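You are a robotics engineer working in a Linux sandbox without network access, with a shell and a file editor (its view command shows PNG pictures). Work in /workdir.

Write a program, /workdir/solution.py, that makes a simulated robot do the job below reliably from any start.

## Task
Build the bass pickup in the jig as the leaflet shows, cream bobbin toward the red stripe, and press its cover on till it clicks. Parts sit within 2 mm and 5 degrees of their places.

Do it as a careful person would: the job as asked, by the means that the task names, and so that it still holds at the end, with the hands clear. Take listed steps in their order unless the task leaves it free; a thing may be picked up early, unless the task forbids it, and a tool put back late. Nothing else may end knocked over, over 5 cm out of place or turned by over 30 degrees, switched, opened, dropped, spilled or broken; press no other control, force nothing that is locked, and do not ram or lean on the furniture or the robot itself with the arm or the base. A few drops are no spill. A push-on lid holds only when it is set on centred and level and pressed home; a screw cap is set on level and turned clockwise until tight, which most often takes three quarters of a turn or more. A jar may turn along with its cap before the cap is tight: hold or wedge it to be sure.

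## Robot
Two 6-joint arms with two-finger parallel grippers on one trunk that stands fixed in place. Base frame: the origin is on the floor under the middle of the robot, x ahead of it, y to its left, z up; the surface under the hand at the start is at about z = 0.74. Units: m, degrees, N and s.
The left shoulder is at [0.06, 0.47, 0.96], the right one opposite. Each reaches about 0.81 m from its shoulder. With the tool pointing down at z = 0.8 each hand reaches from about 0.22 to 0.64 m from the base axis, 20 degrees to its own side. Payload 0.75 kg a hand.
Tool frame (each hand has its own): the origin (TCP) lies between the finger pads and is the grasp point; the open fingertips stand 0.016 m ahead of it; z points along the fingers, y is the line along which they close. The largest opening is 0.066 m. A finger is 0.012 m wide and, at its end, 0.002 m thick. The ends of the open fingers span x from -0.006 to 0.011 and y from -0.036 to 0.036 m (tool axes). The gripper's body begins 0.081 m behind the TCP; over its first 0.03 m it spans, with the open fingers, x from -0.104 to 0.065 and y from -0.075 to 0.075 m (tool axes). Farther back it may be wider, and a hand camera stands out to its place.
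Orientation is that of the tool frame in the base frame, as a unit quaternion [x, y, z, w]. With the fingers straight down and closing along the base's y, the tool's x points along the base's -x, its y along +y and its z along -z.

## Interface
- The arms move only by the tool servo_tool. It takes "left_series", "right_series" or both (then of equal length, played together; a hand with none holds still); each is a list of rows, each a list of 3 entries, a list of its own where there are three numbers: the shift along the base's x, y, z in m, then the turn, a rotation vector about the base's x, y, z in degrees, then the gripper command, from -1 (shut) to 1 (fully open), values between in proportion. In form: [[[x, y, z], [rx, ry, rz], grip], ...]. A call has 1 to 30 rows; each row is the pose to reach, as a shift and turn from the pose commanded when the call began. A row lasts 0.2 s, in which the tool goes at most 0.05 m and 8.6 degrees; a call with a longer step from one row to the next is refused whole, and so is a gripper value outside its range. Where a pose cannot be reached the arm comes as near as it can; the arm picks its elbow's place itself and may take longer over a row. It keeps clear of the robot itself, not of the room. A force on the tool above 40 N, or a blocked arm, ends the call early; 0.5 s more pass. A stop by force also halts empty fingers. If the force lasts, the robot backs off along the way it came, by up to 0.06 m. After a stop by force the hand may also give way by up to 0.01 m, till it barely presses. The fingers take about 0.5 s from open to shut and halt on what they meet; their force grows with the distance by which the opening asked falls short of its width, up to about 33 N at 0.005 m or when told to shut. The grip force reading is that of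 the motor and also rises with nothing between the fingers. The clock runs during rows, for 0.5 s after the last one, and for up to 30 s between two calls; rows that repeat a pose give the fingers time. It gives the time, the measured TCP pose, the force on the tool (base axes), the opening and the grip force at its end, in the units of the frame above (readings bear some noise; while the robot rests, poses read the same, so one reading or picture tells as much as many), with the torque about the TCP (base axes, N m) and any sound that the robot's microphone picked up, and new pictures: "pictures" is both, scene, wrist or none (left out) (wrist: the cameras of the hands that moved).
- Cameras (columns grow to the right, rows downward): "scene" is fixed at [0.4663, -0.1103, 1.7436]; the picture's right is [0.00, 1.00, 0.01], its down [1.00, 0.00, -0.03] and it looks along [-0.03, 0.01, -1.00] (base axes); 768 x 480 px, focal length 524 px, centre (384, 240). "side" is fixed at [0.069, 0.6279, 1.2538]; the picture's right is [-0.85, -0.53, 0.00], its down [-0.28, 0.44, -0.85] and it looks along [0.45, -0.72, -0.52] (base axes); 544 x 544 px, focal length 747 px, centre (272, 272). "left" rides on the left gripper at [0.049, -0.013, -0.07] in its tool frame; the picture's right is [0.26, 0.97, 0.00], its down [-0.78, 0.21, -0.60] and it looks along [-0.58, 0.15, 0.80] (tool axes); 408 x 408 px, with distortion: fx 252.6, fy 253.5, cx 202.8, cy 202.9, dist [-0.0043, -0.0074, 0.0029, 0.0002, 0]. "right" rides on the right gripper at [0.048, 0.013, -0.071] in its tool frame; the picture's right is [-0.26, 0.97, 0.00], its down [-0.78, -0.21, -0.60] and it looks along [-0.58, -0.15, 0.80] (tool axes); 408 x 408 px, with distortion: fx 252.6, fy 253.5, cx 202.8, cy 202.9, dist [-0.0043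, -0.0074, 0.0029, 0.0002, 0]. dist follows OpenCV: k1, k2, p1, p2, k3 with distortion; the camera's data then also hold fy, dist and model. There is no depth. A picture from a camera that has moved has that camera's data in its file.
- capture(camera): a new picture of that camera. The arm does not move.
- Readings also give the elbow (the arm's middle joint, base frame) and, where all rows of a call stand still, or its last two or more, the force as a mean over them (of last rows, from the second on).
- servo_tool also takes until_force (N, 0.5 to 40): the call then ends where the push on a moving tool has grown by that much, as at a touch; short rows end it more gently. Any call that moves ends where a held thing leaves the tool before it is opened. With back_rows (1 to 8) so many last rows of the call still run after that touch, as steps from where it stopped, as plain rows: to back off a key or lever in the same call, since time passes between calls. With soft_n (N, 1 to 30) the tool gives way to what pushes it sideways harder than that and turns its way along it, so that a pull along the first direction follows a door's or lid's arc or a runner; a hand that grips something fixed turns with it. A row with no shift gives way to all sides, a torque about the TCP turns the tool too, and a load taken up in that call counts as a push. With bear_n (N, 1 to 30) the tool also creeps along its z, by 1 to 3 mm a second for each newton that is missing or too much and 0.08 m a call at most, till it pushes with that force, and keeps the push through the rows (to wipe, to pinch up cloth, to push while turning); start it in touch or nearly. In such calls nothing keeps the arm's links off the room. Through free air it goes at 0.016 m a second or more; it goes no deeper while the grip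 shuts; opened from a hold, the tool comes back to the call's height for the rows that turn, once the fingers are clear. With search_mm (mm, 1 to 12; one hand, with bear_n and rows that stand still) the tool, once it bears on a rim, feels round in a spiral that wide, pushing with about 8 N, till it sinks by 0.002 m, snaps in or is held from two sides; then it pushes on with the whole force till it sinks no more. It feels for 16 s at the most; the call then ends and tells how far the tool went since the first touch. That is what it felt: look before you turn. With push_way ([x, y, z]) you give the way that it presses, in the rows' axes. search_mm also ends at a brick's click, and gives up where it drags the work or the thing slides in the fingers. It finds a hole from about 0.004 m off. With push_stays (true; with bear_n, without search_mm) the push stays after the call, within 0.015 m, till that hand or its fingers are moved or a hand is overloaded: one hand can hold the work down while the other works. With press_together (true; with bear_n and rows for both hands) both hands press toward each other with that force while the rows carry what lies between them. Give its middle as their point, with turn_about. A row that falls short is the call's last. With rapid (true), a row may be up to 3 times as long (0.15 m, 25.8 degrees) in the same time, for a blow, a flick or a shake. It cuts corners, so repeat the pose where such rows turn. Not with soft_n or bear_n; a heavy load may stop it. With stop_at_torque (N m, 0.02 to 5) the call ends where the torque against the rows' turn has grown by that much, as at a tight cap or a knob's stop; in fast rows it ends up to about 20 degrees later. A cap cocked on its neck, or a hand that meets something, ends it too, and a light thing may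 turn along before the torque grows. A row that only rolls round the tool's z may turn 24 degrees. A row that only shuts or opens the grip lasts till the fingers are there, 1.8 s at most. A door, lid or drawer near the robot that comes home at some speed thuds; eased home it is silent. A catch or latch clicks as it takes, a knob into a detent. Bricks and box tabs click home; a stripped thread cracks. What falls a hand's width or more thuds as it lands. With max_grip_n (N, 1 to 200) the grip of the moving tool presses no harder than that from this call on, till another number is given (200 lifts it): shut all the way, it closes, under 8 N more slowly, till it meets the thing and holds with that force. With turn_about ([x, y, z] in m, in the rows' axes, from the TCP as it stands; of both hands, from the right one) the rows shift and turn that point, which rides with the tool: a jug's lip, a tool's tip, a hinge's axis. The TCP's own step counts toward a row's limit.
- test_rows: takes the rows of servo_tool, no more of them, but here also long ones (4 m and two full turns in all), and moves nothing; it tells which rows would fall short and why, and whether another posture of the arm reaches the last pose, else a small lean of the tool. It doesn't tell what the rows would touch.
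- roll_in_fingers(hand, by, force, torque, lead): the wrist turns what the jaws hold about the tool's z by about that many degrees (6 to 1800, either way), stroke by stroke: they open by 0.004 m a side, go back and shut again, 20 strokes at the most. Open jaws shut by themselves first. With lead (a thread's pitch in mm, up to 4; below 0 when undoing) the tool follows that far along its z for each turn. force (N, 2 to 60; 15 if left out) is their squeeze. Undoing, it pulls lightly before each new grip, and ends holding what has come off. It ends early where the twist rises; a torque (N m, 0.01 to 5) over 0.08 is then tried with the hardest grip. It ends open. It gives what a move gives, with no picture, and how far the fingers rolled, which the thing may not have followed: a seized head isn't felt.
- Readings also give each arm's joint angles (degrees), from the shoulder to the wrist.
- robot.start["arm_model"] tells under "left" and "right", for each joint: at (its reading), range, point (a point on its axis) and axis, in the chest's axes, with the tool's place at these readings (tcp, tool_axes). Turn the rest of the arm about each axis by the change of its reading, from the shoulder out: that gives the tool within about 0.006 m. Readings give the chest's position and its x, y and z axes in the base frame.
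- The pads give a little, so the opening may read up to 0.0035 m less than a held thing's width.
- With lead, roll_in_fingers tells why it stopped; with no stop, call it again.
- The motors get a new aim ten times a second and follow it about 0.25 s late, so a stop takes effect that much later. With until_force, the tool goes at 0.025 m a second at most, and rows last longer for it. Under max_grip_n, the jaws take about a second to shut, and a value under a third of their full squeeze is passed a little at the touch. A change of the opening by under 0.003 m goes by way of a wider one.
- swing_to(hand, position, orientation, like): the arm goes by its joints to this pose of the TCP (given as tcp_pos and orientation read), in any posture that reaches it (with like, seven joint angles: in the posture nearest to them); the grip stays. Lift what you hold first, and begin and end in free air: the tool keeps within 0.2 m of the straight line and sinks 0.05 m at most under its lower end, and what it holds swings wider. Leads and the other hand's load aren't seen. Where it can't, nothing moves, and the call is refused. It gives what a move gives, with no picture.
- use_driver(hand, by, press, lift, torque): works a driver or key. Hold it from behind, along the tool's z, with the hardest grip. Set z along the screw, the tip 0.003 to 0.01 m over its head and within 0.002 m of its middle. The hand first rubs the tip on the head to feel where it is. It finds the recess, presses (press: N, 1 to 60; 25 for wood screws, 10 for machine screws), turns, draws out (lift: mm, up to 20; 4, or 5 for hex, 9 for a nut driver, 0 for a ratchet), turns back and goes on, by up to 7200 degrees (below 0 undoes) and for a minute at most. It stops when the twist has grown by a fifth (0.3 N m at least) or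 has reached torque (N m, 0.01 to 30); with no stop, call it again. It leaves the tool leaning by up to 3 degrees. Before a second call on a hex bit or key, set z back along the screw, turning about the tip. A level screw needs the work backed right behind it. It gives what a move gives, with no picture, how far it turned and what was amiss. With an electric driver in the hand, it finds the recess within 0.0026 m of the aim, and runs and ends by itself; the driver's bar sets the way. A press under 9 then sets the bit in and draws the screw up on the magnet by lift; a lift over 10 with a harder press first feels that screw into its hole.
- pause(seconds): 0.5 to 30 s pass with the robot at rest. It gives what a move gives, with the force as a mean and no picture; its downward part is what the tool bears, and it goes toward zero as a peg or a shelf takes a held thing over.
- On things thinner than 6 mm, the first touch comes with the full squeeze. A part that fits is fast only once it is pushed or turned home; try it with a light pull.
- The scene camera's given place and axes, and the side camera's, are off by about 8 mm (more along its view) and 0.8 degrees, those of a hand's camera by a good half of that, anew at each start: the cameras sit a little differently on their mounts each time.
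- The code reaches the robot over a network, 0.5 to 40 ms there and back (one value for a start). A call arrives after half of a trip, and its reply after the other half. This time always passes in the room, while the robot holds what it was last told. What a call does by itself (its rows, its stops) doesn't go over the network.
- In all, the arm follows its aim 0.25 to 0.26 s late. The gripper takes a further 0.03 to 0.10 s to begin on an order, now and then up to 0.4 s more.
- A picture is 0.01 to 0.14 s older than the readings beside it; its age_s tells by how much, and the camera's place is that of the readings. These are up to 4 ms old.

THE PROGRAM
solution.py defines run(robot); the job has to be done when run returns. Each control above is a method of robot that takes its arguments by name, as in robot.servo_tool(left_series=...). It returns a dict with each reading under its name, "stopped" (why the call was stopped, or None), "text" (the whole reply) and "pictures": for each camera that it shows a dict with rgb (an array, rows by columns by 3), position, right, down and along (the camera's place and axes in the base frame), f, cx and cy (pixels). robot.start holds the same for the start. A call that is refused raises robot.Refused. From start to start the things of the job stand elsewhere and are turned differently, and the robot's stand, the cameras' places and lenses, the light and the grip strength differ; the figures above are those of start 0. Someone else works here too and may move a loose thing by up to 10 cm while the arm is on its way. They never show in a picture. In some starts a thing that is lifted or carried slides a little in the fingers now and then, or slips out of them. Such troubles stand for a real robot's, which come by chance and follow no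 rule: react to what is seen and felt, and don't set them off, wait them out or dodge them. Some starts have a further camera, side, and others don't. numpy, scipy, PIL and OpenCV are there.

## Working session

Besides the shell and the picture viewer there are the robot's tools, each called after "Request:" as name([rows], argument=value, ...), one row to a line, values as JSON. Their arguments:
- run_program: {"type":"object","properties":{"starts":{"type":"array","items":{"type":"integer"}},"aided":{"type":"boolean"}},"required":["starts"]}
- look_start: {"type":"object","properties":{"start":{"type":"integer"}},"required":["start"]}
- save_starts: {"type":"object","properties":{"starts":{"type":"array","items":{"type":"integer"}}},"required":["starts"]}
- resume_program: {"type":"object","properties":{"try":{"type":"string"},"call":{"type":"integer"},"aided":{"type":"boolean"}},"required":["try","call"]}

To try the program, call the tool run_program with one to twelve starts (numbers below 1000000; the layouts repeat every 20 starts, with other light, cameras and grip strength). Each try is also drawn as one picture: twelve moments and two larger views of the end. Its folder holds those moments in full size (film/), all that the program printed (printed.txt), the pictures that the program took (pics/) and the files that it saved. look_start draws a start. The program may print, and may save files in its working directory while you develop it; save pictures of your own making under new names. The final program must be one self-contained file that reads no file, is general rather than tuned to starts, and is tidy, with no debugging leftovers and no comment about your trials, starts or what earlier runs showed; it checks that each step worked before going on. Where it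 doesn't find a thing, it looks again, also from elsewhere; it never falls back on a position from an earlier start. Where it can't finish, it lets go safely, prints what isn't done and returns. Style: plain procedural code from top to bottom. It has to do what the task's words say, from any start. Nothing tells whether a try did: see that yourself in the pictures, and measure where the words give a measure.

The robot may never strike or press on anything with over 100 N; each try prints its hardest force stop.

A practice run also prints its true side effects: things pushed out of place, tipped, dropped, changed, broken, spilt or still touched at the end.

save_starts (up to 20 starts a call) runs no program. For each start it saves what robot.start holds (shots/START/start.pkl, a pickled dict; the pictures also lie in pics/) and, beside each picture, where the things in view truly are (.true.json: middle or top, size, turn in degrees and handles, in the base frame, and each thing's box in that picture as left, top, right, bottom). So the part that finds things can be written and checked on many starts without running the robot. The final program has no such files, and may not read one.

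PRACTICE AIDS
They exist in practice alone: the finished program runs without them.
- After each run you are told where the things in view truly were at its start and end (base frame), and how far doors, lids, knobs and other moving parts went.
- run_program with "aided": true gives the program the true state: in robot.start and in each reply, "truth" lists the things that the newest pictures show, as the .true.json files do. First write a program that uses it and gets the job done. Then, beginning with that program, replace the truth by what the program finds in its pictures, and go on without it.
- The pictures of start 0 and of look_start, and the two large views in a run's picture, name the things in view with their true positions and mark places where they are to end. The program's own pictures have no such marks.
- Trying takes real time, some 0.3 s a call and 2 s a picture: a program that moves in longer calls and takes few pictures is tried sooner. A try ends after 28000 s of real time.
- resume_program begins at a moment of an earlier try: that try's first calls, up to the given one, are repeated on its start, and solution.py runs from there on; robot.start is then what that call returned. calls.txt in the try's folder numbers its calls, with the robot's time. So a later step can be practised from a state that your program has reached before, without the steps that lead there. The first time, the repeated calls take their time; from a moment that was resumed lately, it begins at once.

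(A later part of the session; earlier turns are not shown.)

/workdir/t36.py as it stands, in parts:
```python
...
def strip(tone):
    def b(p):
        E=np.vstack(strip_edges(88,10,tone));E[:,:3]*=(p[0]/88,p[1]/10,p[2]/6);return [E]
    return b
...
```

```bash
cd /workdir && cat src/j_main.py dbg.py build.py off.py st.py rg.sh sv.py ed.py; ls; ls tries | tail
```

```text
# ---------------------------------------------------------------- the job

# Each step: the part, what it goes on, its place there, the height of that place's rim, how low the fingers may go.
# The jig's red stripe lies toward +y.
STEPS = [
    ("base plate", "jig", shift(z=JIG_TOP), 4, JIG_TOP),
    ("ferrite bar", "base plate", shift(z=1.8), 6, 1.8),
    ("spacer", "base plate", shift(0, -18.3, 1.8), 6, 1.8),
    ("spacer", "base plate", shift(0, 18.3, 1.8), 6, 1.8),
    ("black bobbin", "base plate", shift(0, -11.2, 8.3), 7.2, 8.3),
    ("cream bobbin", "base plate", shift(0, 11.2, 8.3), 7.2, 20.8),
    *[("silver pole", "black bobbin", shift(POLE_PITCH * i, 0, -6.5), 19, 17.5) for i in range(-2, 3)],
    *[("gold pole", "cream bobbin", shift(POLE_PITCH * i, 0, -6.5), 19, 17.5) for i in range(-2, 3)],
    ("cover", "base plate", shift(z=1.8), 18.5, 16),
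]


def free_hands():
    """Puts what a hand still holds on a free place, or else lets go of it. Tells whether all went to a known place."""
    known = True
    for arm in cell.arms.values():
        if arm.held and arm.width > 1.5:
            arm.span = arm.width + 1
            places = [end for place in resting_places(arm.held, 30) for end in either_way(arm.held, place)]
            place = best_carry(arm.held, [(0, arm, SimpleNamespace(pose=inv(arm.hold), span=arm.span))], places)[3]
            if place is not None:
                set_down(arm, place)
        if arm.held:
            let_go(arm)
            known = False
        elif tip_of(arm.tool)[2] < TABLE + 60:
            glide(arm, [raised(arm.tool, TABLE + 65)], 8)
    return known


def choose(kind, base):
    """The loose thing of a kind to take next: a sure one, and near the base. A doubtful one gets a closer look first."""
    while True:
        loose = [thing for thing in things_of(kind) if thing.state == "loose"]
        if not loose:
            raise Lost(f"no loose {kind} is in sight")
        thing = min(loose, key=lambda thing: norm(gap(thing.pose, base.pose)[:2]) if thing.sure else 2000 - thing.score)
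        if thing.sure:
            return thing
        look_closer(thing)


def stood_up(thing):
    """Poses in which a lying pole stands on either end at a free place, upright or near enough to right itself."""
    return [place @ flat(0, 0, 12, yaw) @ spin(1, pitch) @ shift(z=-4.75)
            for place in resting_places(thing, 4) for yaw in range(0, 360, 15) for pitch in (80, -80)]


def fetch(kind, base, place):
    """Picks up a loose thing so that it can go into its place, passing it by the table if need be: (arm, its place)."""
    thing = choose(kind, base)
    for _ in range(5):
        dbg_mark(kind)  #DBG
        upright = thing.shape is SHAPES[kind]
        arm, grasp, end, final = plan_carry(thing, either_way(thing, base.pose @ place) if upright else stood_up(thing))
        pick(arm, thing, grasp)
        if final and upright:
            return arm, inv(base.pose) @ end
        set_down(arm, end)
        if final:
            thing.shape, thing.pose = SHAPES[kind], flat(*apply(thing.pose, (0, 0, 4.75))[:2], TABLE)
    raise Trouble(f"the {kind} can't be brought to the jig")


def try_step(kind, base_kind, place, rim, floor):
    """Puts one part in and makes sure that it sits right."""
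    base = things_of(base_kind)[0]
    arm, end = fetch(kind, base, place)
    thing, cell.clicked = arm.held, False
    insert(arm, base, end, rim, floor)
    let_go(arm)
    aside, above = inspect(arm, thing, base, place)
    dbg_print("result", aside, above, cell.clicked)  #DBG
    if "bobbin" in kind and aside < 1.6 and above > 1.6:
        aside, above = inspect(press(thing, 14, 0.8), thing, base, place)
    for bear in (1.5, 2.5, 3.2):
        if kind == "cover" and aside < 3 and not cell.clicked:
            aside, above = inspect(press(thing, 42, bear), thing, base, place)
    if not (cell.clicked if kind == "cover" else aside < 1.7 and above < (2.3 if thing.shape.size[1] > 20 else 3.8)):
        raise Trouble(f"the {kind} doesn't sit right")
    thing.pose, thing.state = base.pose @ place @ levelled(inv(base.pose @ place) @ thing.pose, 0), "built"
    cell.built.append(thing)


def do_step(step):
    """Tries a step till it's done. After trouble, frees the hands and, if need be, looks for the part anew."""
    kind, lost = step[0], False
    for cell.troubles in range(12):
        try:
            if not free_hands() or lost:
                survey([overviews()], ("rack", kind) if cell.troubles > 3 else (kind,), anywhere=True)
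            return try_step(*step)
        except Trouble as trouble:
            print(f"Trying again: {trouble}.")
            dbg_print("TROUBLE", trouble)  #DBG
            lost = isinstance(trouble, Lost) or cell.troubles % 3 == 2
    raise Trouble(f"the {kind} couldn't be put in")


def get_bearings():
    """Calibrates the arms and finds the things, looking again if that fails."""
    for cell.troubles in range(3):
        try:
            cell.things = []
            views = calibrate()
            spot_surroundings(views)
            return survey([views], COUNTS)
        except Trouble as trouble:
            print(f"Looking again: {trouble}.")
            dbg_print("TROUBLE", trouble)  #DBG
    raise Trouble("the work place couldn't be made out")


def withdraw():
    """Empties the hands and takes them clear of the work."""
    for _ in range(3):
        try:
            free_hands()
            for arm in cell.arms.values():
                park(arm)
            return
        except Trouble as trouble:
            print(f"While withdrawing: {trouble}.")


def run(robot):
    vars(cell).update(robot=robot, arms={hand: make_arm(hand) for hand in ("left", "right")},
                      things=[], built=[], misses=[], troubles=0, clicked=False, chance=np.random.default_rng(0),
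                      ground=MAP[..., 0] < 640, sides=(-450, 300), leaflet=(585, -1000, 1000))
    note_reply(robot.start)
    for arm in cell.arms.values():
        lose_step(arm)
    try:
        get_bearings()
        for step in STEPS:
            if dbg_skip(step): continue  #DBG
            do_step(step)
        print("The pickup is built, and its cover has clicked on.")
    except Trouble as trouble:
        print(f"Giving up: {trouble}. Not done:", ", ".join(step[0] for step in STEPS[len(cell.built):]))
    withdraw()

# ---- development only
import pickle, traceback, time, base64, zlib
np.set_printoptions(suppress=True, linewidth=220, precision=2)
_D = SimpleNamespace(calls=-1, log=open('log.txt', 'w'), n=0, views=[], truth=None, steer=[])
def dbg_print(*a):
    print(f"[{_D.calls} t{cell.reply['time']:.0f}]", *a, file=_D.log, flush=True)
def dbg_count():
    _D.calls += 1
def dbg_reply(r):
    _D.calls += 1
    if r.get('truth'): _D.truth = r['truth']
    extra = [l for l in r['text'].split('\n') if not l.startswith(('time', 'left_', 'right_', 'chest', 'picture', 'left joints', 'right joints'))] if _D.calls else []
    if extra or r.get('stopped'): dbg_print('TEXT', r.get('stopped'), [e[:200] for e in extra][:4])
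def dbg_steer(arm, goal, step, lead, before):
    _D.steer.append((_D.calls, arm.hand, step, lead, before, arm.joints, tip_error(arm, goal), arm.bias, cell.reply[arm.hand + '_wrist_force']))
    dbg_print('  st', tip_error(arm, goal), 'z%.1f' % (tip_of(arm.tool)[2] - TABLE), 'lead', lead[1:3], 'Fz', cell.reply[arm.hand + '_wrist_force'][2])
def dbg_fit(tag, view, items, match, off=''):
    _D.n += 1
    dbg_print(f'#{_D.n}', tag, f'{match.found}/{match.seen}', off)
    _D.views.append((_D.n, tag, view.lens, view.pose, np.packbits(view.hidden), [(s.edges.astype(np.float32), s.size, s.round, M) for s, M in items], (_D.truth, getattr(view, 'joints', None), view.arm.hand, {k: v for k, v in cell.reply.items() if k not in ('pictures', 'truth', 'text')})))
def dbg_survey(sets, kinds):
    for v in sum(sets, []): dbg_fit('survey', v, [(t.shape, inv(v.pose) @ t.pose) for t in cell.things], SimpleNamespace(found=0, seen=0))
    dbg_print('survey', *[f'{'' if t.shape is SHAPES[t.kind] else 'L'}{t.kind[:4]}{t.pose[2,3]-TABLE:.0f}({t.pose[0,3]:.0f},{t.pose[1,3]:.0f},{yaw_of(t.pose):.0f}):{t.score:.2f}' for t in cell.things if t.state == 'loose' and t.kind in kinds])
def dbg_name(t): return f"{'' if t.shape is SHAPES[t.kind] else 'L'}{t.kind[:2]}{abs(t.pose[2,3]-TABLE):.0f}({t.pose[0,3]:.0f},{t.pose[1,3]:.0f}){t.score:.2f}"
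def dbg_spotted(S):
    if S and 'pole' in S[0].kind: dbg_print('spotted', *map(dbg_name, sorted(S, key=lambda t: -t.score)[:9]))
def dbg_cal(sightings, marks):
    for arm in cell.arms.values(): dbg_print('cal', arm.hand, arm.offsets, arm.base, to_six(inv(make_arm(arm.hand).mount) @ arm.mount))
    R = np.array([to_six(inv(true_pose(v.arm, v.joints) @ v.arm.mount @ s) @ m.pose) for v, m, s, r in sightings])
    dbg_print('cal resid', len(R), abs(R).max(0), R.std(0), [to_six(m.pose)[[0, 1, 5]] for m in marks])
def dbg_mark(tag):
    dbg_print('MARK', tag)
    pickle.dump({k: v for k, v in vars(cell).items() if k not in ('robot', 'reply')}, open(f'state{_D.calls}.pkl', 'wb'))
def dbg_resume():
    if not DBG_STATE or cell.reply['time'] < 1: return False
    vars(cell).update(pickle.loads(zlib.decompress(base64.b64decode(DBG_STATE))))
    for t in cell.things: t.shape = SHAPES['lying ' + t.kind] if t.shape.size[2] != SHAPES[t.kind].size[2] else SHAPES[t.kind]
    vars(cell).setdefault('front', 265)
    for t in cell.things: vars(t).setdefault('sure', 'pole' not in t.kind or (t.shape.round and t.score > 0.8))
    for a in cell.arms.values():
        for k, v in vars(make_arm(a.hand)).items(): vars(a).setdefault(k, v)
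    note_reply(cell.reply); _D.calls = DBG_CALL
    return True
def dbg_skip(step):
    i = [s is step for s in STEPS].index(True)
    return i < len(cell.built) or i >= DBG_STEPS
_get_bearings = get_bearings
def get_bearings():
    if not dbg_resume(): _get_bearings()
_run = run
def run(robot):
    try: _run(robot)
    except Exception: dbg_print(traceback.format_exc()); print(traceback.format_exc()[-400:])
    dbg_mark('end')
    pickle.dump(_D.views, open('views.pkl', 'wb')); pickle.dump(_D.steer, open('steer.pkl', 'wb'))
import glob,sys,base64,zlib,re
from common import rdir
# build.py final | build.py STEPS [run start call]
src=''.join(open(f).read() for f in sorted(glob.glob('/workdir/src/*.py')))
if sys.argv[1]=='final':
    src=''.join(l for l in src.splitlines(True) if not l.rstrip().endswith('#DBG')).rstrip()+'\n';assert 'dbg' not in src.lower()
else:
    st,call='',0
    if len(sys.argv)>2:
        call=int(sys.argv[4]);st=base64.b64encode(zlib.compress(open(rdir(int(sys.argv[2]),sys.argv[3])+f'/state{call}.pkl','rb').read())).decode()
    src+=open('/workdir/dbg.py').read()+f'DBG_STEPS={sys.argv[1]}\nDBG_CALL={call}\nDBG_STATE="{st}"\n'
import os
if os.environ.get('X'): src+=open(os.environ['X']).read()
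compile(src,'solution.py','exec');open('/workdir/solution.py','w').write(src)
from sv import *
import glob as _g
def setup(run,s,fresh=False,call=None,upto=1e9):
    fs=sorted(_g.glob(rdir(run,s)+'/state*.pkl'),key=lambda f:int(f.split('state')[-1][:-4]))
    vars(cell).update(pickle.load(open(fs[0] if call is None else rdir(run,s)+f'/state{call}.pkl','rb')))
    for t in cell.things: t.shape=SHAPES['lying '+t.kind] if t.shape.size[2]!=SHAPES[t.kind].size[2] else SHAPES[t.kind]
    vars(cell).update(misses=[],troubles=0,chance=np.random.default_rng(0))
    if fresh: vars(cell).update(arms={h:make_arm(h) for h in('left','right')},things=[],built=[],ground=MAP[...,0]<640,sides=(-450,300),leaflet=(585,-1000,1000))
    V=views(run,s,upto)
    for v in V.values(): v.arm=cell.arms[v.hand];vars(v.arm).setdefault("joints",v.joints);v.width=v.reply[v.hand+'_width']*1000
    return V
def uniq(V,pat):
    out={}
    for v in V.values():
        if re.match(pat,v.tag): out.setdefault(v.reply['time'] if v.tag not in('fingers','survey','cal') else v.joints.tobytes(),v)
    return list(out.values())
import lib
for k in ('dbg_fit','dbg_survey','dbg_print','dbg_cal','dbg_mark','dbg_spotted'): setattr(lib,k,lambda *a:0)
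# st.py RUNGLOB : one line per start: steps, leans, pecks, calls, troubles
import sys,glob,re
for d in sorted(glob.glob(f'/workdir/runs/{sys.argv[1]}_start*')):
    out=[];last=None
    for l in open(d+'/log.txt'):
        m=re.match(r'\[(\d+) t\d+\] (\S+) (.*)',l)
        if not m:
            if 'Error' in l: out.append(l.strip()[:90])
            continue
        c,k,r=int(m[1]),m[2],m[3]
        if k=='plan':
            w=r.split();out.append(f"| {c} {w[0][:2]}{'R' if 'right' in r else 'L'}{'' if 'True' in r else '>'}")
        elif k=='wiggle': out.append('w'+r.split()[0])
        elif k=='peck': out.append(r.split()[2])
        elif k=='result':
            a,b=map(float,[w for w in r.split() if w[0] not in 'TF'][:2])
            if a>1.2 or abs(b)>1.6: out.append(f'({a:.1f},{b:.1f})')
        elif k=='TROUBLE': out.append('!'+next((n for p,n in (('where it was','gone'),('between','grip'),('left the tool','slip'),('force','force'),('reach','reach'),('in sight','unseen'),('get at','noplan'),('show in','notseated'),('go into','nogo'),('sit right','sit'),('missed','miss'),('in the way','blocked')) if p in r),r[:30]))
        elif k=='pressed': out.append('press')
        elif k=='TEXT' and 'heard' in r: out.append('*'+re.search(r'heard: (\w+)',r)[1])
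    print(d[14:],' '.join(out)[:int(sys.argv[2]) if len(sys.argv)>2 else 900],'|',c)
# rg.sh RUN START FROM TO [drop-regex]
awk -v a=$3 -v b=$4 '{c=substr($1,2)+0} c>=a && c<=b' runs/$(printf %03d $1)_start$2/log.txt | grep -vE "${5:- st | own|track|MARK}|survey 0|TEXT None [^ ]* joints allow[^h]*the tool[^h]*\$" | sed 's/  */ /g; s/\[ /[/g; s/ \]/]/g; s/^\[\([0-9]*\) t[0-9]*\]/\1/; s/-0\. /0 /g; s/ 0\. / 0 /g' | cut -c1-${W:-130}
# sv.py RUN START 'regex or a-b or n,n' cols scale [crop x0,y0,x1,y1]
from lib import *
import sys,re
def views(run,s,upto=1e9):
    out={}
    cache={}
    for n,tag,lens,pose,hid,items,tr in rlog(run,s,'views.pkl'):
        if n>upto: break
        if id(lens) not in cache: cache[id(lens)]=make_view(lens)
        v=SimpleNamespace(**vars(cache[id(lens)]));v.pose=pose;v.hidden=np.unpackbits(hid)[:v.hidden.size].reshape(v.hidden.shape);v.tag=tag;v.truth,v.joints,v.hand,v.reply=tr
        v.items=[(SimpleNamespace(edges=e.astype(float),size=sz,round=r),M) for e,sz,r,M in items];out[n]=v
    return out
if __name__=='__main__':
    a=sys.argv[3];V=views(int(sys.argv[1]),sys.argv[2],max(map(int,re.findall(r'[0-9]+',a)),default=1e9));k=float(sys.argv[5])
    if re.fullmatch(r'[\d,-]+',a): ns=[n for p in a.split(',') for n in range(int(p.split('-')[0]),int(p.split('-')[-1])+1) if n in V]
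    else: ns=[n for n in V if re.match(a,V[n].tag)]
    x0,y0,x1,y1=[int(k*int(t)) for t in (sys.argv[6] if len(sys.argv)>6 else '0,0,408,408').split(',')]
    ims=[]
    for n in ns:
        v=V[n];im=drawfit(v,v.items,k,.75)
        ims.append((im if im.shape[0]==im.shape[1] else cv2.resize(im,(int(408*k),)*2,interpolation=cv2.INTER_AREA))[y0:y1,x0:x1])
    sheet('a',ims,int(sys.argv[4]),1,[f'{n} {V[n].tag}' for n in ns])
import re
def sub(p,*pairs):
    p='/workdir/src/'+p+'.py' if '.' not in p else p
    s=open(p).read()
    for a,b in zip(pairs[::2],pairs[1::2]):
        assert s.count(a)==1,(p,a,s.count(a));s=s.replace(a,b)
    open(p,'w').write(s)
def fn(p,text):
    """replace top-level functions by name (each def in text), else append"""
    p='/workdir/src/'+p+'.py' if '.' not in p else p
    s=open(p).read();last=None
    for part in re.split(r'\n\n\n(?=def )',text.strip('\n')):
        name=re.match(r'def (\w+)',part).group(1);m=re.search(r'^def '+name+r'\(.*?(?=\n\n\n|\n?\Z)',s,re.S|re.M)
        if m: s=s[:m.start()]+part+s[m.end():];last=m.start()+len(part)
        elif last: s=s[:last]+'\n\n\n'+part+s[last:];last+=3+len(part)
        else: s=s.rstrip('\n')+'\n\n\n'+part+'\n\n\n'
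    open(p,'w').write(s)
def rm(p,*names):
    p='/workdir/src/'+p+'.py';s=open(p).read()
    for name in names:
        s,n=re.subn(r'^def '+name+r'\(.*?(\n\n\n|\Z)','',s,1,re.S|re.M);assert n,name
    open(p,'w').write(s)
b4.pkl
build.py
common.py
dbg.py
e.py
e1.py
e2.py
e3.py
e4.py
e5.py
ed.py
jig4.pkl
jig4b.pkl
lg.sh
lib.py
off.py
pics
probe_lib.py
r5.pkl
refit.py
rg.sh
runs
sh.py
shapes_dev.py
shots
sm.sh
solution.py
src
st.py
st8.npz
st9.npz
start0
sv.py
t1.py
t10.py
t11.py
t12.py
t13.py
t14.py
t15.py
t16.py
t17.py
t18.py
t19.py
t2.py
t20.py
t21.py
t22.py
t23.py
t24.py
t25.py
t26.py
t27.py
t28.py
t29.py
t3.py
t30.py
t31.py
t32.py
t33.py
t34.py
t35.py
t36.py
t37.py
t38.py
t38b.py
t39.py
t4.py
t40.py
t41.py
t42.py
t43.py
t44.py
t45.py
t46.py
t47.py
t48.py
t49.py
t5.py
t50.py
t51.py
t52.py
t53.py
t54.py
t55.py
t56.py
t6.py
t7.py
t8.py
t9.py
v
views4.pkl
vis0.py
x5.py
x_a.py
x_collect.py
x_noise.py
x_noise2.py
x_steer.py
x_steer2.pyls: cannot access 'tries': No such file or directory
```

```bash
cd /workdir && cat lib.py common.py | head -80; python st.py 030 700 | grep -E "start(45|49|50|54|58|55)"; ls runs/030_start45 | head -40
```

```text
import glob as _g
for _f in sorted(_g.glob('/workdir/src/*.py')): exec(compile(open(_f).read(),_f,'exec'))
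from common import *
np.set_printoptions(suppress=True,linewidth=200,precision=2)
def drawfit(view,items,k=2,g=1):
    a=np.ascontiguousarray(gam(cv2.resize(view.lens['rgb'],None,fx=k,fy=k,interpolation=cv2.INTER_CUBIC),g))
    for sh,M in items:
        E=showing_edges(sh,M);uv,n=edge_pixels(view,E,M);q,_,vis,ok=seek_edges(view,E,M,2.5)
        for p,pq,o,v in zip(uv,q,ok,vis):
            if v: cv2.circle(a,tuple(int(round(16*((t+.5)*k-.5))) for t in p),12,(0,255,0) if o>.045 and norm(p-pq)<.8 else (0,80,255),-1,cv2.LINE_AA,4)
    return a
import pickle, json, numpy as np, cv2
from PIL import Image
def load(s): return pickle.load(open(f'/workdir/shots/{s}/start.pkl','rb'))
def truth(s): return json.load(open(f'/workdir/shots/{s}/pics/000_scene.true.json'))['things']
def save(n,a): Image.fromarray(np.clip(a,0,255).astype(np.uint8)).save(f'/workdir/v/{n}.png')
def up(a,k,m=cv2.INTER_CUBIC): return cv2.resize(a,None,fx=k,fy=k,interpolation=m)
def proj(c,P):
    d=np.asarray(P,float)-c['position']
    z=d@c['along']; x=d@c['right']/z; y=d@c['down']/z
    if 'dist' in c:
        k1,k2,p1,p2,k3=c['dist']; r=x*x+y*y; s=1+k1*r+k2*r*r+k3*r**3
        x,y=x*s+2*p1*x*y+p2*(r+2*x*x), y*s+p1*(r+2*y*y)+2*p2*x*y
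    return np.stack([c['f']*x+c['cx'],c.get('fy',c['f'])*y+c['cy']],-1)
def rect(c,z,x0=0.25,x1=0.72,y0=-0.52,y1=0.42,res=0.0018):
    xs=np.arange(x1,x0,-res); ys=np.arange(y1,y0,-res)
    X,Y=np.meshgrid(xs,ys,indexing='ij')
    uv=proj(c,np.stack([X,Y,X*0+z],-1)).astype(np.float32)
    return cv2.remap(c['rgb'],uv[...,0]-.5,uv[...,1]-.5,cv2.INTER_CUBIC)
def sheet(name,ims,cols=3,k=1.0,labels=None):
    ims=[up(a,k) if k!=1 else a.copy() for a in ims]
    if labels:
        for a,l in zip(ims,labels): cv2.putText(a,str(l),(4,16),0,.5,(255,255,0),1)
    while len(ims)%cols: ims.append(ims[0]*0)
    save(name,np.vstack([np.hstack(ims[i:i+cols]) for i in range(0,len(ims),cols)]))
def rlog(run,n='log.pkl'):
    import glob
    return pickle.load(open(glob.glob(f'/workdir/runs/{run:03d}_*')[0]+'/'+n,'rb'))
def bytag(run): return {l['tag']:l for l in rlog(run)}
def pic(l): return l['r']['pictures'][l['h']]
def gam(a,g=0.6): return (255*(a/255.)**g).astype(np.uint8)
def plot(name,series,w=1500,h=170):
    out=[]
    for lab,ys in series:
        a=np.full((h,w,3),255,np.uint8);ys=[np.asarray(y,float) for y in ys];lo=min(np.nanmin(y) for y in ys);hi=max(np.nanmax(y) for y in ys)+1e-9
        for y,col in zip(ys,[(0,0,200),(220,0,0),(0,150,0),(200,140,0),(150,0,150),(0,150,150)]):
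            P=np.c_[np.linspace(50,w-5,len(y)),h-8-(y-lo)/(hi-lo)*(h-16)];P=P[np.isfinite(P[:,1])]
            cv2.polylines(a,[(P*16).astype(np.int32)],False,col,1,cv2.LINE_AA,4)
        if lo<0<hi: z=int(h-8+lo/(hi-lo)*(h-16)); a[z,50::3]=150
        for t,y in((f'{hi:.2f}',14),(f'{lo:.2f}',h-6),(lab,h//2)): cv2.putText(a,t,(2,y),0,.42,(0,0,0),1)
        a[-1]=0;out.append(a)
    save(name,np.vstack(out))
def scat(name,items,cols=3,w=500,h=330):
    out=[]
    for lab,sets in items:
        a=np.full((h,w,3),255,np.uint8);X=np.concatenate([s[0] for s in sets]);Y=np.concatenate([s[1] for s in sets])
        x0,x1,y0,y1=X.min(),X.max()+1e-9,Y.min(),Y.max()+1e-9
        fx=lambda x:int(10+(x-x0)/(x1-x0)*(w-20));fy=lambda y:int(h-10-(y-y0)/(y1-y0)*(h-20))
        cv2.line(a,(fx(0),0),(fx(0),h),(200,200,200));cv2.line(a,(0,fy(0)),(w,fy(0)),(200,200,200))
        for (xs,ys),col in zip(sets,[(0,0,200),(220,0,0),(0,150,0),(200,140,0),(150,0,150),(0,150,150)]):
            for x,y in zip(xs,ys): cv2.circle(a,(fx(x),fy(y)),1,col,-1)
        cv2.putText(a,f'{lab} x[{x0:.2f},{x1:.2f}] y[{y0:.2f},{y1:.2f}]',(4,14),0,.45,(0,0,0),1);a[-1]=0;a[:,-1]=0;out.append(a)
    sheet(name,out,cols)
def rdir(run,s='*'):
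    import glob
    return sorted(glob.glob(f'/workdir/runs/{run:03d}_start{s}' ) or glob.glob(f'/workdir/runs/{run:03d}_*'))[0]
def rlog(run,s='*',n='log.pkl'): return pickle.load(open(rdir(run,s)+'/'+n,'rb'))
030_start45 | 75 baR -0.8 | 115 feR -0.5 | 154 spR -0.6 | 198 spR -0.7 | 241 blR -0.1 | 288 crR w5.9 0.3 !notseated !unseen !unseen !unseen !unseen !unseen !unseen !unseen !unseen !unseen !unseen !unseen | 804
030_start49 | 74 baR> | 99 baL -0.1 | 146 feR -0.7 | 186 spR 0.1 | 221 spR 0.2 | 277 blL -0.2 | 327 crL !slip | 384 crL !slip !unseen !unseen !unseen !unseen !unseen !unseen !unseen !unseen !unseen !unseen | 800
030_start50 | 83 baR -0.5 | 116 feR -1.2 | 147 spR -0.9 | 198 spR -0.2 | 242 blL !gone | 287 blL 0.3 | 326 crL !slip !unseen !unseen !unseen !unseen !unseen !unseen !unseen !unseen !unseen !unseen !unseen | 780
030_start54 | 81 baR -1.2 | 128 feR -0.2 | 164 spR w2.0 -2.2 | 210 spR -1.3 | 247 blL -0.2 | 296 crL -0.0 | 332 siR -0.2 | 381 siR -2.6 | 422 siR -1.2 | 466 siL -0.2 | 509 siL -0.3 | 575 goR -0.2 | 630 goR -3.7 | 666 goR 7.4 5.9 !nogo | 755 goR -2.1 | 807 goL -0.3 | 863 goL !force | 867 goL !force | 869 goL !force | 922 goR !blocked | 1006 goR !gone !unseen !unseen !unseen !unseen | 1249 goR !gone !unseen !unseen | 1342
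030_start55 | 72 baL -0.5 | 121 feR 0.2 (0.8,6.3) !sit | 178 feL -0.2 (1.8,4.4) !sit | 215 feL -0.1 (1.8,4.5) !sit | 293 feL -0.5 | 347 spR -1.1 | 392 spR -0.1 | 451 blR -0.2 | 482 crL -0.8 | 539 siR -0.0 | 576 siL -0.1 | 615 siL -1.0 | 661 siL -4.2 | 712 siR !gone | 764 siR !slip | 831 siL -0.1 | 880 goR -0.9 | 927 goL -1.2 | 996 goL -2.1 | 1060 goL -2.1 | 1118 goL -4.4 | 1180 coR -1.6 (0.4,2.8) *snap press | 1255
030_start58 | 79 baR -0.4 | 115 feR w5.6 -0.5 | 157 spR -0.6 | 206 spR w2.6 -0.5 | 257 blL -0.1 | 318 crR -0.0 !noplan !noplan !noplan !noplan !noplan !noplan !noplan !noplan !noplan !noplan !noplan !noplan | 798
calls.txt
film
film.png
log.txt
pics
printed.txt
solution.py
state115.pkl
state154.pkl
state198.pkl
state241.pkl
state288.pkl
state75.pkl
state804.pkl
steer.pkl
views.pkl
```

```bash
cd /workdir && W=170 ./rg.sh 30 45 286 380 "zzzz"  | head -90
```

```text
288 #136 track 342/409 [0.23 -0.12 0.72 0.26 0.09 0.16]
288 own base plate 55 81 [0.11 -0.33 -0.07]
288 own ferrite bar 38 46 [0.05 -0.06 0.05]
288 own spacer 91 96 [-0.07 0.13 -0.14]
288 #137 seated black bobbin 136/164 [0.65 0.13 0.22 -0.68 -0.1 -0.22]
288 result 0.8165814474040518 0.4375420227942979 False
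288 MARK cream bobbin
288 plan cream bobbin 1.6 right [-8. 0 25. -28. 0 178.] [468. -135. 767. 0 0. 90.] True
291 #138 locate cream bobbin 164/164 [0.63 -0.8 0.12 0 0 -0.03]
293 st [-1.55 -0.79 -4.96 -0.19 0.37 -0.15] z22.6 lead [-1.15 -1.38] Fz 0.3
294 st [-0.03 -0.02 0.67 0.08 -0.1 -0.15] z17.0 lead [0.32 -0.31] Fz 2.1
296 st [0.93 0.85 2.91 0.15 -0.17 -0.1] z7.6 lead [0.02 -0.34] Fz 1.3
297 st [1.11 0.94 3.45 0.24 -0.17 -0.14] z7.1 lead [-2.68 -0.43] Fz -2.0
298 st [1.06 0.87 3.13 0.23 -0.18 -0.15] z7.4 lead [-2.85 -0.43] Fz -1.8
299 st [1.23 0.93 2.73 0.25 -0.22 -0.09] z7.8 lead [-2.96 -0.41] Fz -2.2
300 st [0.61 0.11 2.11 -0.01 -0.14 0.14] z8.4 lead [-3.01 -0.43] Fz -3.3
301 st [0.86 0.2 1.91 0.01 -0.21 0.12] z8.6 lead [-3.03 -0.42] Fz -3.6
302 st [0.53 0.24 2.18 -0.02 -0.09 0.17] z8.3 lead [-1.85 -0.42] Fz -0.1
303 st [0.41 0.13 2.06 -0.04 -0.06 0.17] z8.5 lead [-1.83 -0.46] Fz -0.8
304 st [0.32 0.04 1.87 -0.05 -0.04 0.17] z8.7 lead [-1.83 -0.45] Fz -0.8
305 st [0.22 0.04 1.68 -0.06 -0.02 0.18] z8.8 lead [-1.83 -0.45] Fz -1.6
306 st [0.3 -0.09 1.47 -0.08 0.09 -0.19] z9.0 lead [-1.82 -0.45] Fz -1.1
307 st [-0.03 -0.16 1.41 -0.09 0.16 -0.1] z9.1 lead [-1.8 -0.45] Fz -0.9
308 st [-0.87 -0.57 1.23 -0.22 0.31 0.18] z9.3 lead [-1.8 -0.45] Fz -0.7
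309 st [0.07 -0.09 2.31 -0.13 0.16 0.11] z8.2 lead [-1.79 -0.46] Fz -2.0
310 gripped 20.9 22.6 [-0.24 -0.46 2.34 0.05 0.17 0.1]
313 #139 fresh cream bobbin 145/145 [-0.1 -0.05 -0.06 0.57 -0.02 -0.02]
316 slide [-0.04 0.03 0.01 0.09 0.25 0.03]
316 #140 hold cream bobbin 114/145 [-0.04 0.03 0.01 0.09 0.25 0.03]
316 #141 track 126/166 [0.22 0.22 0.26 0.2 0.14 -0.09]
316 own black bobbin 63 87 [0.05 -0.07 0.04]
318 st [-0.78 0.32 -3.48 -0.14 0.38 -0.01] z49.5 lead [-1.15 -1.34] Fz -1.3
319 st [-1.79 -0.7 -2.41 -0.39 0.57 -0.01] z48.5 lead [0.21 -0.44] Fz 2.8
320 st [-0.7 -1.11 -2.08 -0.47 0.43 -0.22] z48.1 lead [0.15 -0.41] Fz 4.6
321 st [-0.66 -1.09 -2.12 -0.46 0.39 -0.23] z48.2 lead [0.13 -0.43] Fz 5.0
322 st [-0.7 -1.13 -2.11 -0.45 0.37 -0.24] z48.2 lead [0.23 -0.42] Fz 5.3
323 st [-0.66 -1.16 -1.98 -0.35 0.28 0.18] z48.0 lead [0.29 -0.41] Fz 8.6
325 slide [-0.07 -0.03 0.05 -0.06 0.41 0.]
325 #142 hold cream bobbin 121/145 [-0.07 -0.03 0.05 -0.06 0.41 0.]
325 #143 track 142/153 [0.16 0.09 0.16 -0.03 0.05 0.01]
325 own black bobbin 54 64 [0.01 0.03 -0.02]
326 st [-1.6 -1.36 -3.41 0.19 0.24 0.33] z47.8 lead [0.08 0.5] Fz 12.6
327 st [-1.66 -1.55 -3.22 0.08 0.46 0.36] z47.6 lead [0.12 0.54] Fz 13.8
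328 st [-0.85 -1.01 -3.41 -0.06 0.26 -0.19] z47.8 lead [0.74 -0.3] Fz 8.6
329 st [-0.92 -0.94 -3.31 -0.09 0.18 -0.16] z47.7 lead [0.89 -0.31] Fz 10.9
330 st [-1.02 -0.93 -3.25 -0.17 0.17 -0.22] z47.6 lead [1.01 -0.29] Fz 11.9
331 st [-1.16 -1.05 -3.26 -0.17 0.11 -0.05] z47.6 lead [1.14 -0.29] Fz 13.0
332 st [-1.07 -1.04 -3.28 -0.15 0.03 0.01] z47.7 lead [1.24 -0.27] Fz 13.3
333 st [-1.27 -1.15 -3.12 -0.17 0.08 0.04] z47.5 lead [1.01 0.53] Fz 15.2
334 st [-1.28 -1.15 -3.12 -0.18 0.1 -0.03] z47.5 lead [0.86 0.6] Fz 15.6
335 st [-1.29 -1.21 -3.08 -0.24 0.06 0.03] z47.4 lead [0.86 0.67] Fz 15.3
336 st [-1.2 -1.21 -3.07 -0.24 0.07 -0.05] z47.4 lead [0.82 0.74] Fz 14.7
337 st [-1.18 -1.21 -2.98 -0.23 0.08 -0.07] z47.4 lead [0.84 0.8] Fz 14.7
338 st [-0.99 -1.2 -2.68 -0.27 0.06 0.] z47.1 lead [0.76 0.88] Fz 15.7
339 st [-1.09 -1.19 -2.69 -0.28 0.06 0.03] z47.1 lead [1.18 0.13] Fz 15.1
340 st [-1.09 -1.19 -2.69 -0.28 0.06 0.03] z47.1 lead [1.18 0.14] Fz 16.1
341 st [-1.02 -1.15 -2.62 -0.16 0.1 -0.03] z47.0 lead [1.18 0.14] Fz 14.3
342 st [-1.02 -1.15 -2.62 -0.16 0.1 -0.03] z47.0 lead [1.18 0.15] Fz 15.4
343 st [-1.02 -1.15 -2.62 -0.16 0.1 -0.03] z47.0 lead [1.18 0.15] Fz 15.0
344 st [-1.01 -1.15 -2.53 -0.16 0.09 -0.03] z46.9 lead [1.18 0.15] Fz 15.1
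345 st [-0.33 -0.59 -2.88 0.11 -0.02 -0.08] z47.3 lead [-0.15 0.15] Fz 10.8
346 st [-0.9 -0.82 -2.67 0.16 0.2 -0.06] z47.0 lead [1.22 0.16] Fz 15.0
347 st [-0.79 -0.91 -2.24 0.06 0.48 -0.12] z46.6 lead [0.71 0.93] Fz 17.1
348 st [-0.75 -0.77 -2.15 0.06 0.5 -0.17] z46.5 lead [1.16 0.13] Fz 17.0
349 st [-0.67 -0.83 -2.13 0.13 0.48 -0.01] z46.5 lead [1.16 0.12] Fz 17.3
350 st [-0.71 -0.82 -2.13 0.11 0.43 0.12] z46.5 lead [1.15 0.12] Fz 16.7
351 st [-0.29 -0.38 -1.63 0.38 0.09 0.13] z46.6 lead [-0.35 0.12] Fz 9.8
352 st [-0.29 -0.29 -1.59 0.38 0.09 0.13] z46.7 lead [-0.1 0.13] Fz 9.4
353 st [-0.71 -0.15 -1.49 0.35 0.21 0.11] z46.7 lead [0.15 0.13] Fz 10.0
354 st [-0.74 -0.64 -1.37 0.25 0.31 0.1] z46.6 lead [0.3 0.11] Fz 11.8
354 wiggle 5.9 [-0.74 -0.64 -11.9 0.25 0.31 0.1]
356 st [2.6 2.62 -0.45 1.19 -0.14 -0.57] z41.2 lead [-0.35 0.09] Fz 5.2
357 st [2.59 2.5 -0.38 1.11 -0.1 -0.55] z41.1 lead [-0.1 0.09] Fz 8.0
358 st [2.56 2.19 -0.41 0.81 -0.22 -0.57] z41.1 lead [0.15 0.07] Fz 8.5
359 st [2.48 2.07 -0.34 0.72 -0.21 -0.55] z41.1 lead [0.4 0.07] Fz 10.9
359 peck 7.2 6.0 0.3 [2.48 2.07 -6.38 0.72 -0.21 -0.55]
360 st [-0.06 -0.25 -0.22 -0.08 0.01 0.06] z41.3 lead [-1.15 0.06] Fz 7.4
365 #144 track 152/283 [-0.71 0.07 0.03 -0.06 0.11 0.09]
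365 own black bobbin 23 135 [-0.03 0.12 0.09]
365 #145 seated cream bobbin 44/164 [0.09 -5.14 6.04 0.07 -0.25 -0.07]
365 TROUBLE the cream bobbin doesn't show in its place
```

```bash
cd /workdir && rm -f v/a.png; python sv.py 30 45 '139,140,142,145' 2 1.8
```

```text
(no output)
```

View /workdir/v/a.png

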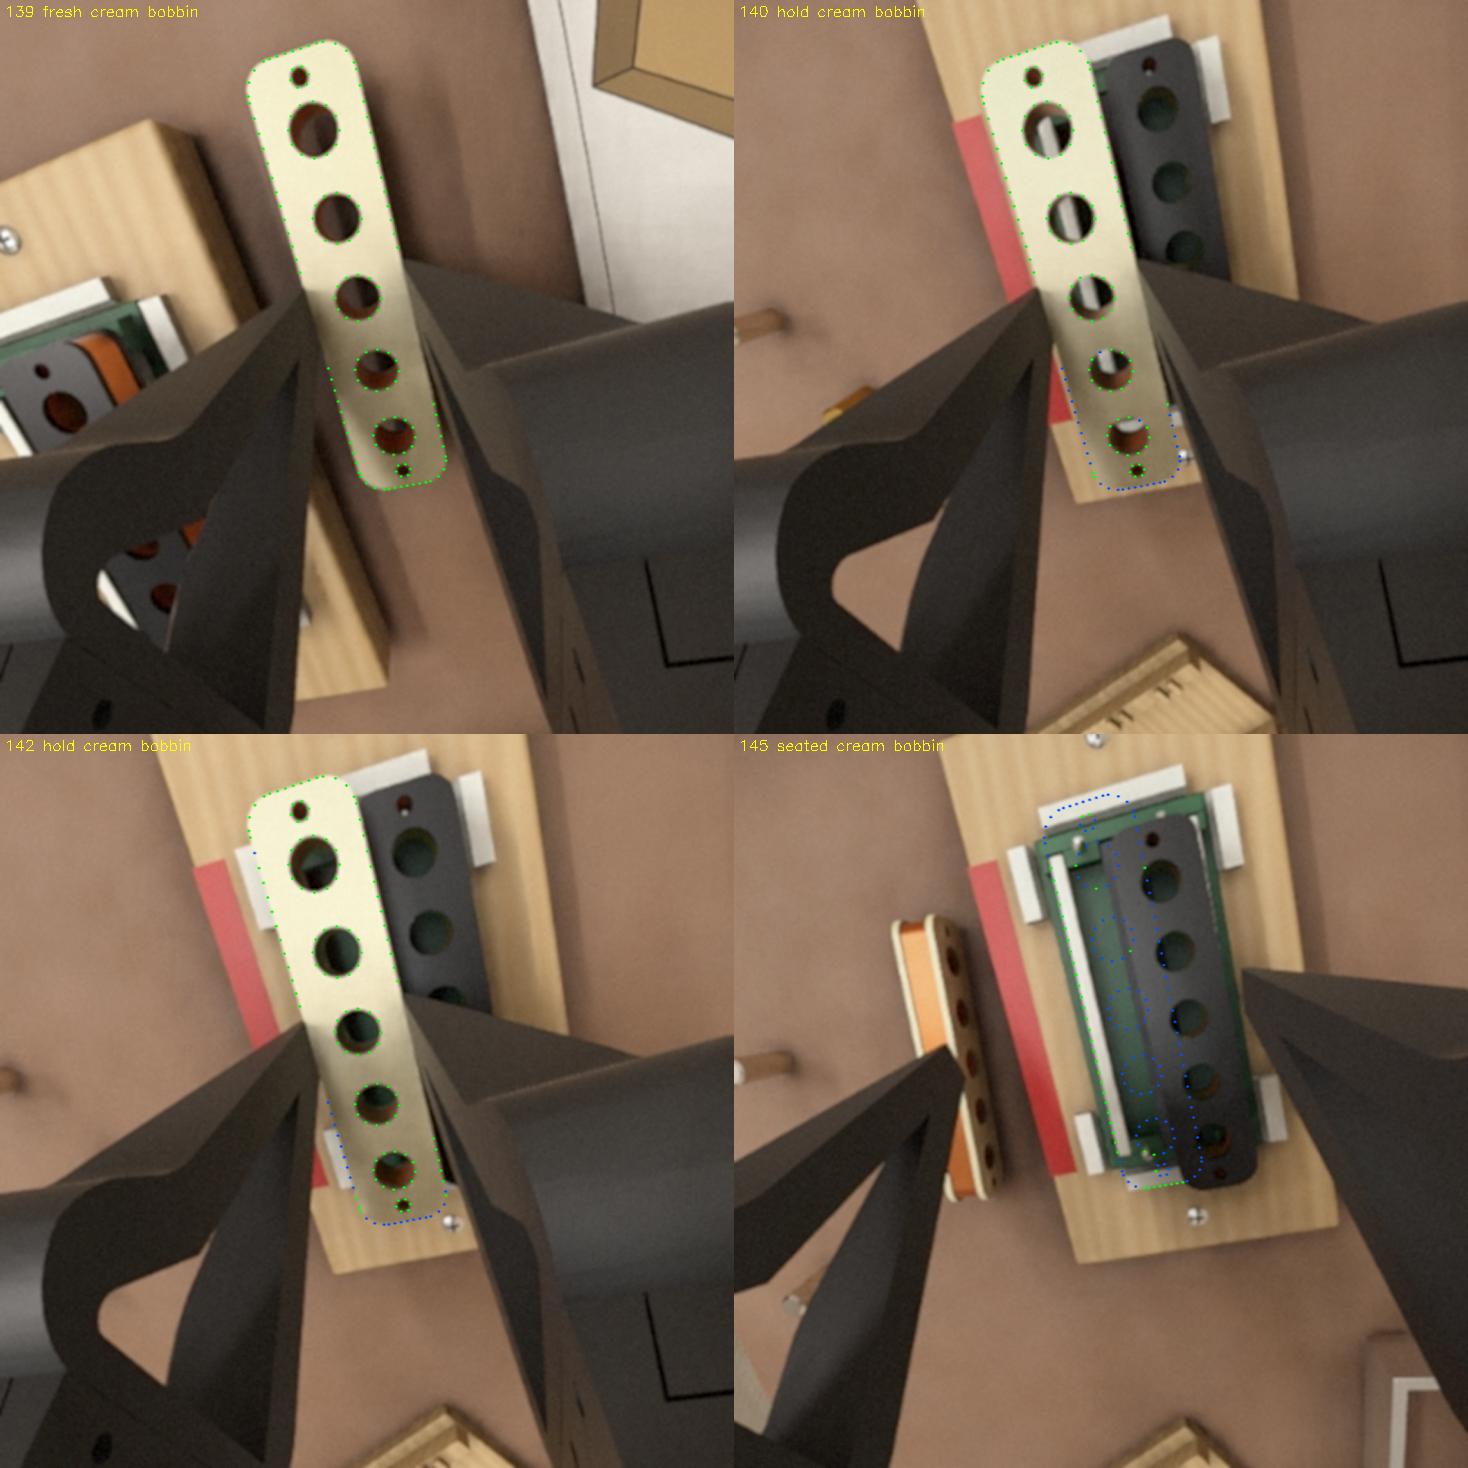

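```bash
cd /workdir && W=200 ./rg.sh 30 49 327 420 " st | own|survey" | head -50; echo; W=200 ./rg.sh 30 50 326 360 " st | own|survey" | head -30
```

```text
327 MARK cream bobbin
327 plan cream bobbin 0.4 left [-7. 0 25. -19. 0 179.] [465. 56. 766. 0 0 -90.] True
331 #136 locate cream bobbin 164/164 [0.72 0.3 0.84 -0.01 0.01 -0.01]
339 gripped 21.1 23.1 [-0.54 0.03 0.17 -0.05 0 0.1]
342 #137 fresh cream bobbin 149/149 [-0.03 0.02 0.54 -0.35 -0.35 -0.06]
343 TEXT stopped in row 9 (left hand): the held thing left the tool; the commanded pose is now the measured one ['stopped in row 9 (left hand): the held thing left the tool; the commanded pose is now 
343 TROUBLE the left arm stopped in row 9 (left hand): the held thing left the tool
384 MARK cream bobbin
384 plan cream bobbin 0.4 left [-7. 0 25. -19. 0 179.] [465. 56. 766. 0 0 -90.] True
388 #150 locate cream bobbin 164/164 [0.39 -0.03 0.8 0 -0.01 0.]
397 gripped 21.1 22.7 [0.21 -0.91 0.41 -0.52 -0.01 0.18]
400 #151 fresh cream bobbin 148/148 [0.11 -0.02 0.37 -0.11 -0.39 -0.1]
401 TEXT stopped in row 5 (left hand): the held thing left the tool; the commanded pose is now the measured one ['stopped in row 5 (left hand): the held thing left the tool; the commanded pose is now 
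401 TROUBLE the left arm stopped in row 5 (left hand): the held thing left the tool

326 #164 track 299/417 [0.3 -0.2 0.72 0.14 0.07 0.31]
326 #165 seated black bobbin 145/164 [-0.36 -0.25 0.69 -0.99 -0.23 -0.09]
326 result 0.4970635485529217 1.0621558534924065 False
326 MARK cream bobbin
326 plan cream bobbin 1.6 left [11. 0 24. 0 29. 0.] [470. -37. 767. 0 0. 90.] True
329 #166 locate cream bobbin 164/164 [0.25 -0.32 0.96 0 0.08 -0.13]
336 gripped 20.8 23.2 [-0.8 0.96 0.03 -0.26 0.08 -0.25]
339 #167 fresh cream bobbin 142/147 [1.46 -0.11 0.28 0.31 0.49 0.58]
340 TEXT stopped in row 11 (left hand): the held thing left the tool; the commanded pose is now the measured one ['stopped in row 11 (left hand): the held thing left the tool; the commanded pose is no
340 TROUBLE the left arm stopped in row 11 (left hand): the held thing left the tool
```

```bash
cd /workdir && for r in 018 019 020 021 022 023 024 025 026 027 028 029 030; do python st.py $r 3000 2>/dev/null | python -c "
import sys,re
for l in sys.stdin:
    p=l.split('|'); ev=[x.strip() for x in p if 'slip' in x or 'grip' in x]
    print(p[0].strip(), len(p)-2, ev) if ev else print(p[0].strip(), len(p)-2, end='; ')
"; done; echo; grep -h "slide \[" runs/030_*/log.txt runs/02[4-9]_*/log.txt | python -c "
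import sys,re,numpy as np
A=np.array([[float(x) for x in l.split('slide [')[1].strip(' ]\n').split()] for l in sys.stdin]);print(len(A));print(A[(abs(A[:,:3]).max(1)>1.8)|(abs(A[:,4])>2.5)])"
```

```text
018_start1 0; 019_start3 0; 020_start3 0; 021_start3 0; 022_start3 0; 023_start1 8; 023_start11 8; 023_start13 1; 023_start3 9; 024_start1 17; 024_start11 12; 024_start13 14; 024_start3 3 ['87 baR !slip', '142 baR !slip']
025_start3 1; 026_start3 0; 027_start0 37 ['257 feR !grip', '320 feR !grip', '661 feR !slip', '740 feR !grip', '1294 siR !grip', '1403 siR !grip !slip', '1821 siR !grip', '1887 siR !grip', '2148 siR !grip', '2215 siR !grip', '2346 siR !grip', '2411 siR !grip']
027_start15 11 ['506 siL !grip !grip !grip !grip !grip !grip !grip !grip !grip !grip !grip !grip']
027_start17 18; 027_start2 17; 027_start7 7; 027_start8 19; 028_start0 0; 029_start3 20 ['87 baR !slip']
030_start40 22; 030_start44 19; 030_start45 6; 030_start46 17; 030_start47 20; 030_start49 8 ['327 crL !slip', '384 crL !slip !unseen !unseen !unseen !unseen !unseen !unseen !unseen !unseen !unseen !unseen']
030_start50 7 ['326 crL !slip !unseen !unseen !unseen !unseen !unseen !unseen !unseen !unseen !unseen !unseen !unseen']
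030_start52 17; 030_start54 22; 030_start55 22 ['764 siR !slip']
030_start56 21; 030_start58 6; 
538
[[ 0.02  0.   -2.53 -0.01  1.48 -0.  ]
 [-0.01 -0.    2.52 -0.   -1.27  0.  ]
 [-0.   -0.    2.16 -0.   -2.01 -0.  ]
 [-0.   -0.    2.12 -0.   -0.87  0.  ]
 [-0.01 -0.    2.63 -0.   -0.78  0.  ]
 [-0.01 -0.    1.86 -0.   -1.38  0.  ]
 [-0.   -0.51 -2.11  0.22  3.68 -0.53]
 [ 0.01 -0.    1.82  0.   -0.87 -0.  ]
 [-0.02 -0.    2.37 -0.01 -1.11  0.  ]
 [-0.01 -0.    1.07  0.01  2.65  0.  ]
 [-0.   -0.    2.78  0.   -4.79 -0.  ]
 [-0.   -0.    2.74 -0.   -1.17  0.  ]
 [-0.01 -0.    2.38 -0.   -1.05  0.  ]
 [ 0.01  0.01  1.9  -0.01 -3.54  0.  ]
 [-0.01  0.    0.36 -0.   -2.64 -0.  ]
 [ 1.94 -0.    0.77  0.    0.81  0.  ]
 [-1.89 -0.   -0.25  0.    4.8   0.01]
 [ 1.44  0.01  2.86 -0.02  0.44  0.  ]
 [ 0.78  0.01  1.88 -0.03  0.03  0.  ]
 [-2.92  0.01 -0.07 -0.02  3.35 -0.  ]
 [ 1.02  0.01  0.79 -0.02 -2.54  0.01]
 [ 1.95  0.   -0.86 -0.01 -3.66  0.01]
 [-2.79  0.   -0.15 -0.    0.26  0.  ]
 [ 2.12  0.   -1.33 -0.   -1.52  0.  ]
 [ 1.83  0.   -0.76 -0.01  1.23 -0.  ]
 [-4.05  0.    1.76 -0.    1.5  -0.  ]
 [ 3.4   0.01  2.02 -0.02 -4.23  0.  ]
 [-3.03 -0.01  1.17  0.01  2.66 -0.  ]
 [-0.05 -0.29 -2.2   0.   -0.    0.  ]
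 [ 0.15 -0.14 -1.85  0.    0.   -0.  ]
 [ 0.05 -0.11 -2.33  0.    0.   -0.  ]
 [ 3.49 -0.    0.47  0.    0.07 -0.  ]
 [-3.68  0.    0.01  0.    0.36  0.  ]
 [ 0.24 -0.    1.87 -0.    0.11  0.  ]
 [ 0.4   0.    2.18 -0.   -2.16  0.  ]
 [-0.13 -0.    2.08  0.   -0.1   0.  ]
 [-0.15 -0.    2.01  0.    0.06  0.  ]
 [-0.01 -0.    2.4  -0.   -0.76  0.  ]
 [-0.   -0.    1.91 -0.   -0.63  0.  ]
 [ 0.49 -0.07 -0.83 -0.22 -2.6   0.07]]
```

```bash
cd /workdir && cat > sl.py <<'E'
import sys,glob,re,numpy as np
for d in sorted(glob.glob(f'/workdir/runs/{sys.argv[1]}_start*')):
    out=[];first=False
    for l in open(d+'/log.txt'):
        if ' plan ' in l: kind=l.split('plan ')[1][:2];first=True
        if 'slide [' in l and first:
            a=[float(x) for x in l.split('slide [')[1].strip(' ]\n').split()];first=False
            out.append(f'{kind}({a[0]:.1f},{a[2]:.1f},{a[4]:.0f})' if max(abs(a[0]),-a[2],abs(a[4])/1.5)>1 else kind[0])
        if 'TROUBLE' in l and 'left the tool' in l: out.append(kind+'!SLIP')
    print(d[14:],' '.join(out))
E
python sl.py '02[4-9]'; python sl.py 030
```

```text
024_start1 
024_start11 
024_start13 
024_start3 ba!SLIP ba!SLIP
025_start3 
026_start3 
027_start0 b fe(1.1,1.6,0) fe(1.4,2.9,0) f fe(-4.0,1.8,2) fe!SLIP f s s b c s si!SLIP si(-0.0,-1.4,-0) si(0.1,-1.9,0)
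027_start15 b f sp(3.5,0.5,0) s b c s s s s
027_start17 b f s s b cr(-0.3,-1.2,1) s s s s s g g g g g c
027_start2 b f s s b c s s s s s g g g g g c
027_start7 b fe(0.4,2.2,-2) s s b
027_start8 b f s s b b c s si(-0.0,-1.0,-0) s s s g g g g g c
028_start0 
029_start3 ba!SLIP b f s s b b cr(0.5,-0.8,-3) s s s s s g g g g g c
030_start40 b f s s b c s s s s s g g g g g c
030_start44 b fe(0.0,-2.5,1) s s b c s s s s s g g g go(-0.0,-1.1,0) g c
030_start45 b fe(-0.0,-1.8,0) s sp(-0.0,2.2,-2) b c
030_start46 b f s s b c s s s s s g g g g g c
030_start47 b f s s b c s s s s s g g g g g c
030_start49 b fe(0.0,1.6,-2) s sp(0.0,0.9,-2) b cr!SLIP cr!SLIP
030_start50 ba(-0.0,-2.1,4) f sp(0.0,1.4,-2) s b cr!SLIP
030_start52 b f s s b c s s s s s g g go(0.1,-1.5,0) g g c
030_start54 b f s s b c s si(0.4,-1.2,0) s s s g g g g g
030_start55 b f f f f s sp(-0.0,2.8,-5) b c s s s s si!SLIP s g g g g g c
030_start56 b f s s b c s s s s s g g g g g c
030_start58 b f s s b c
```

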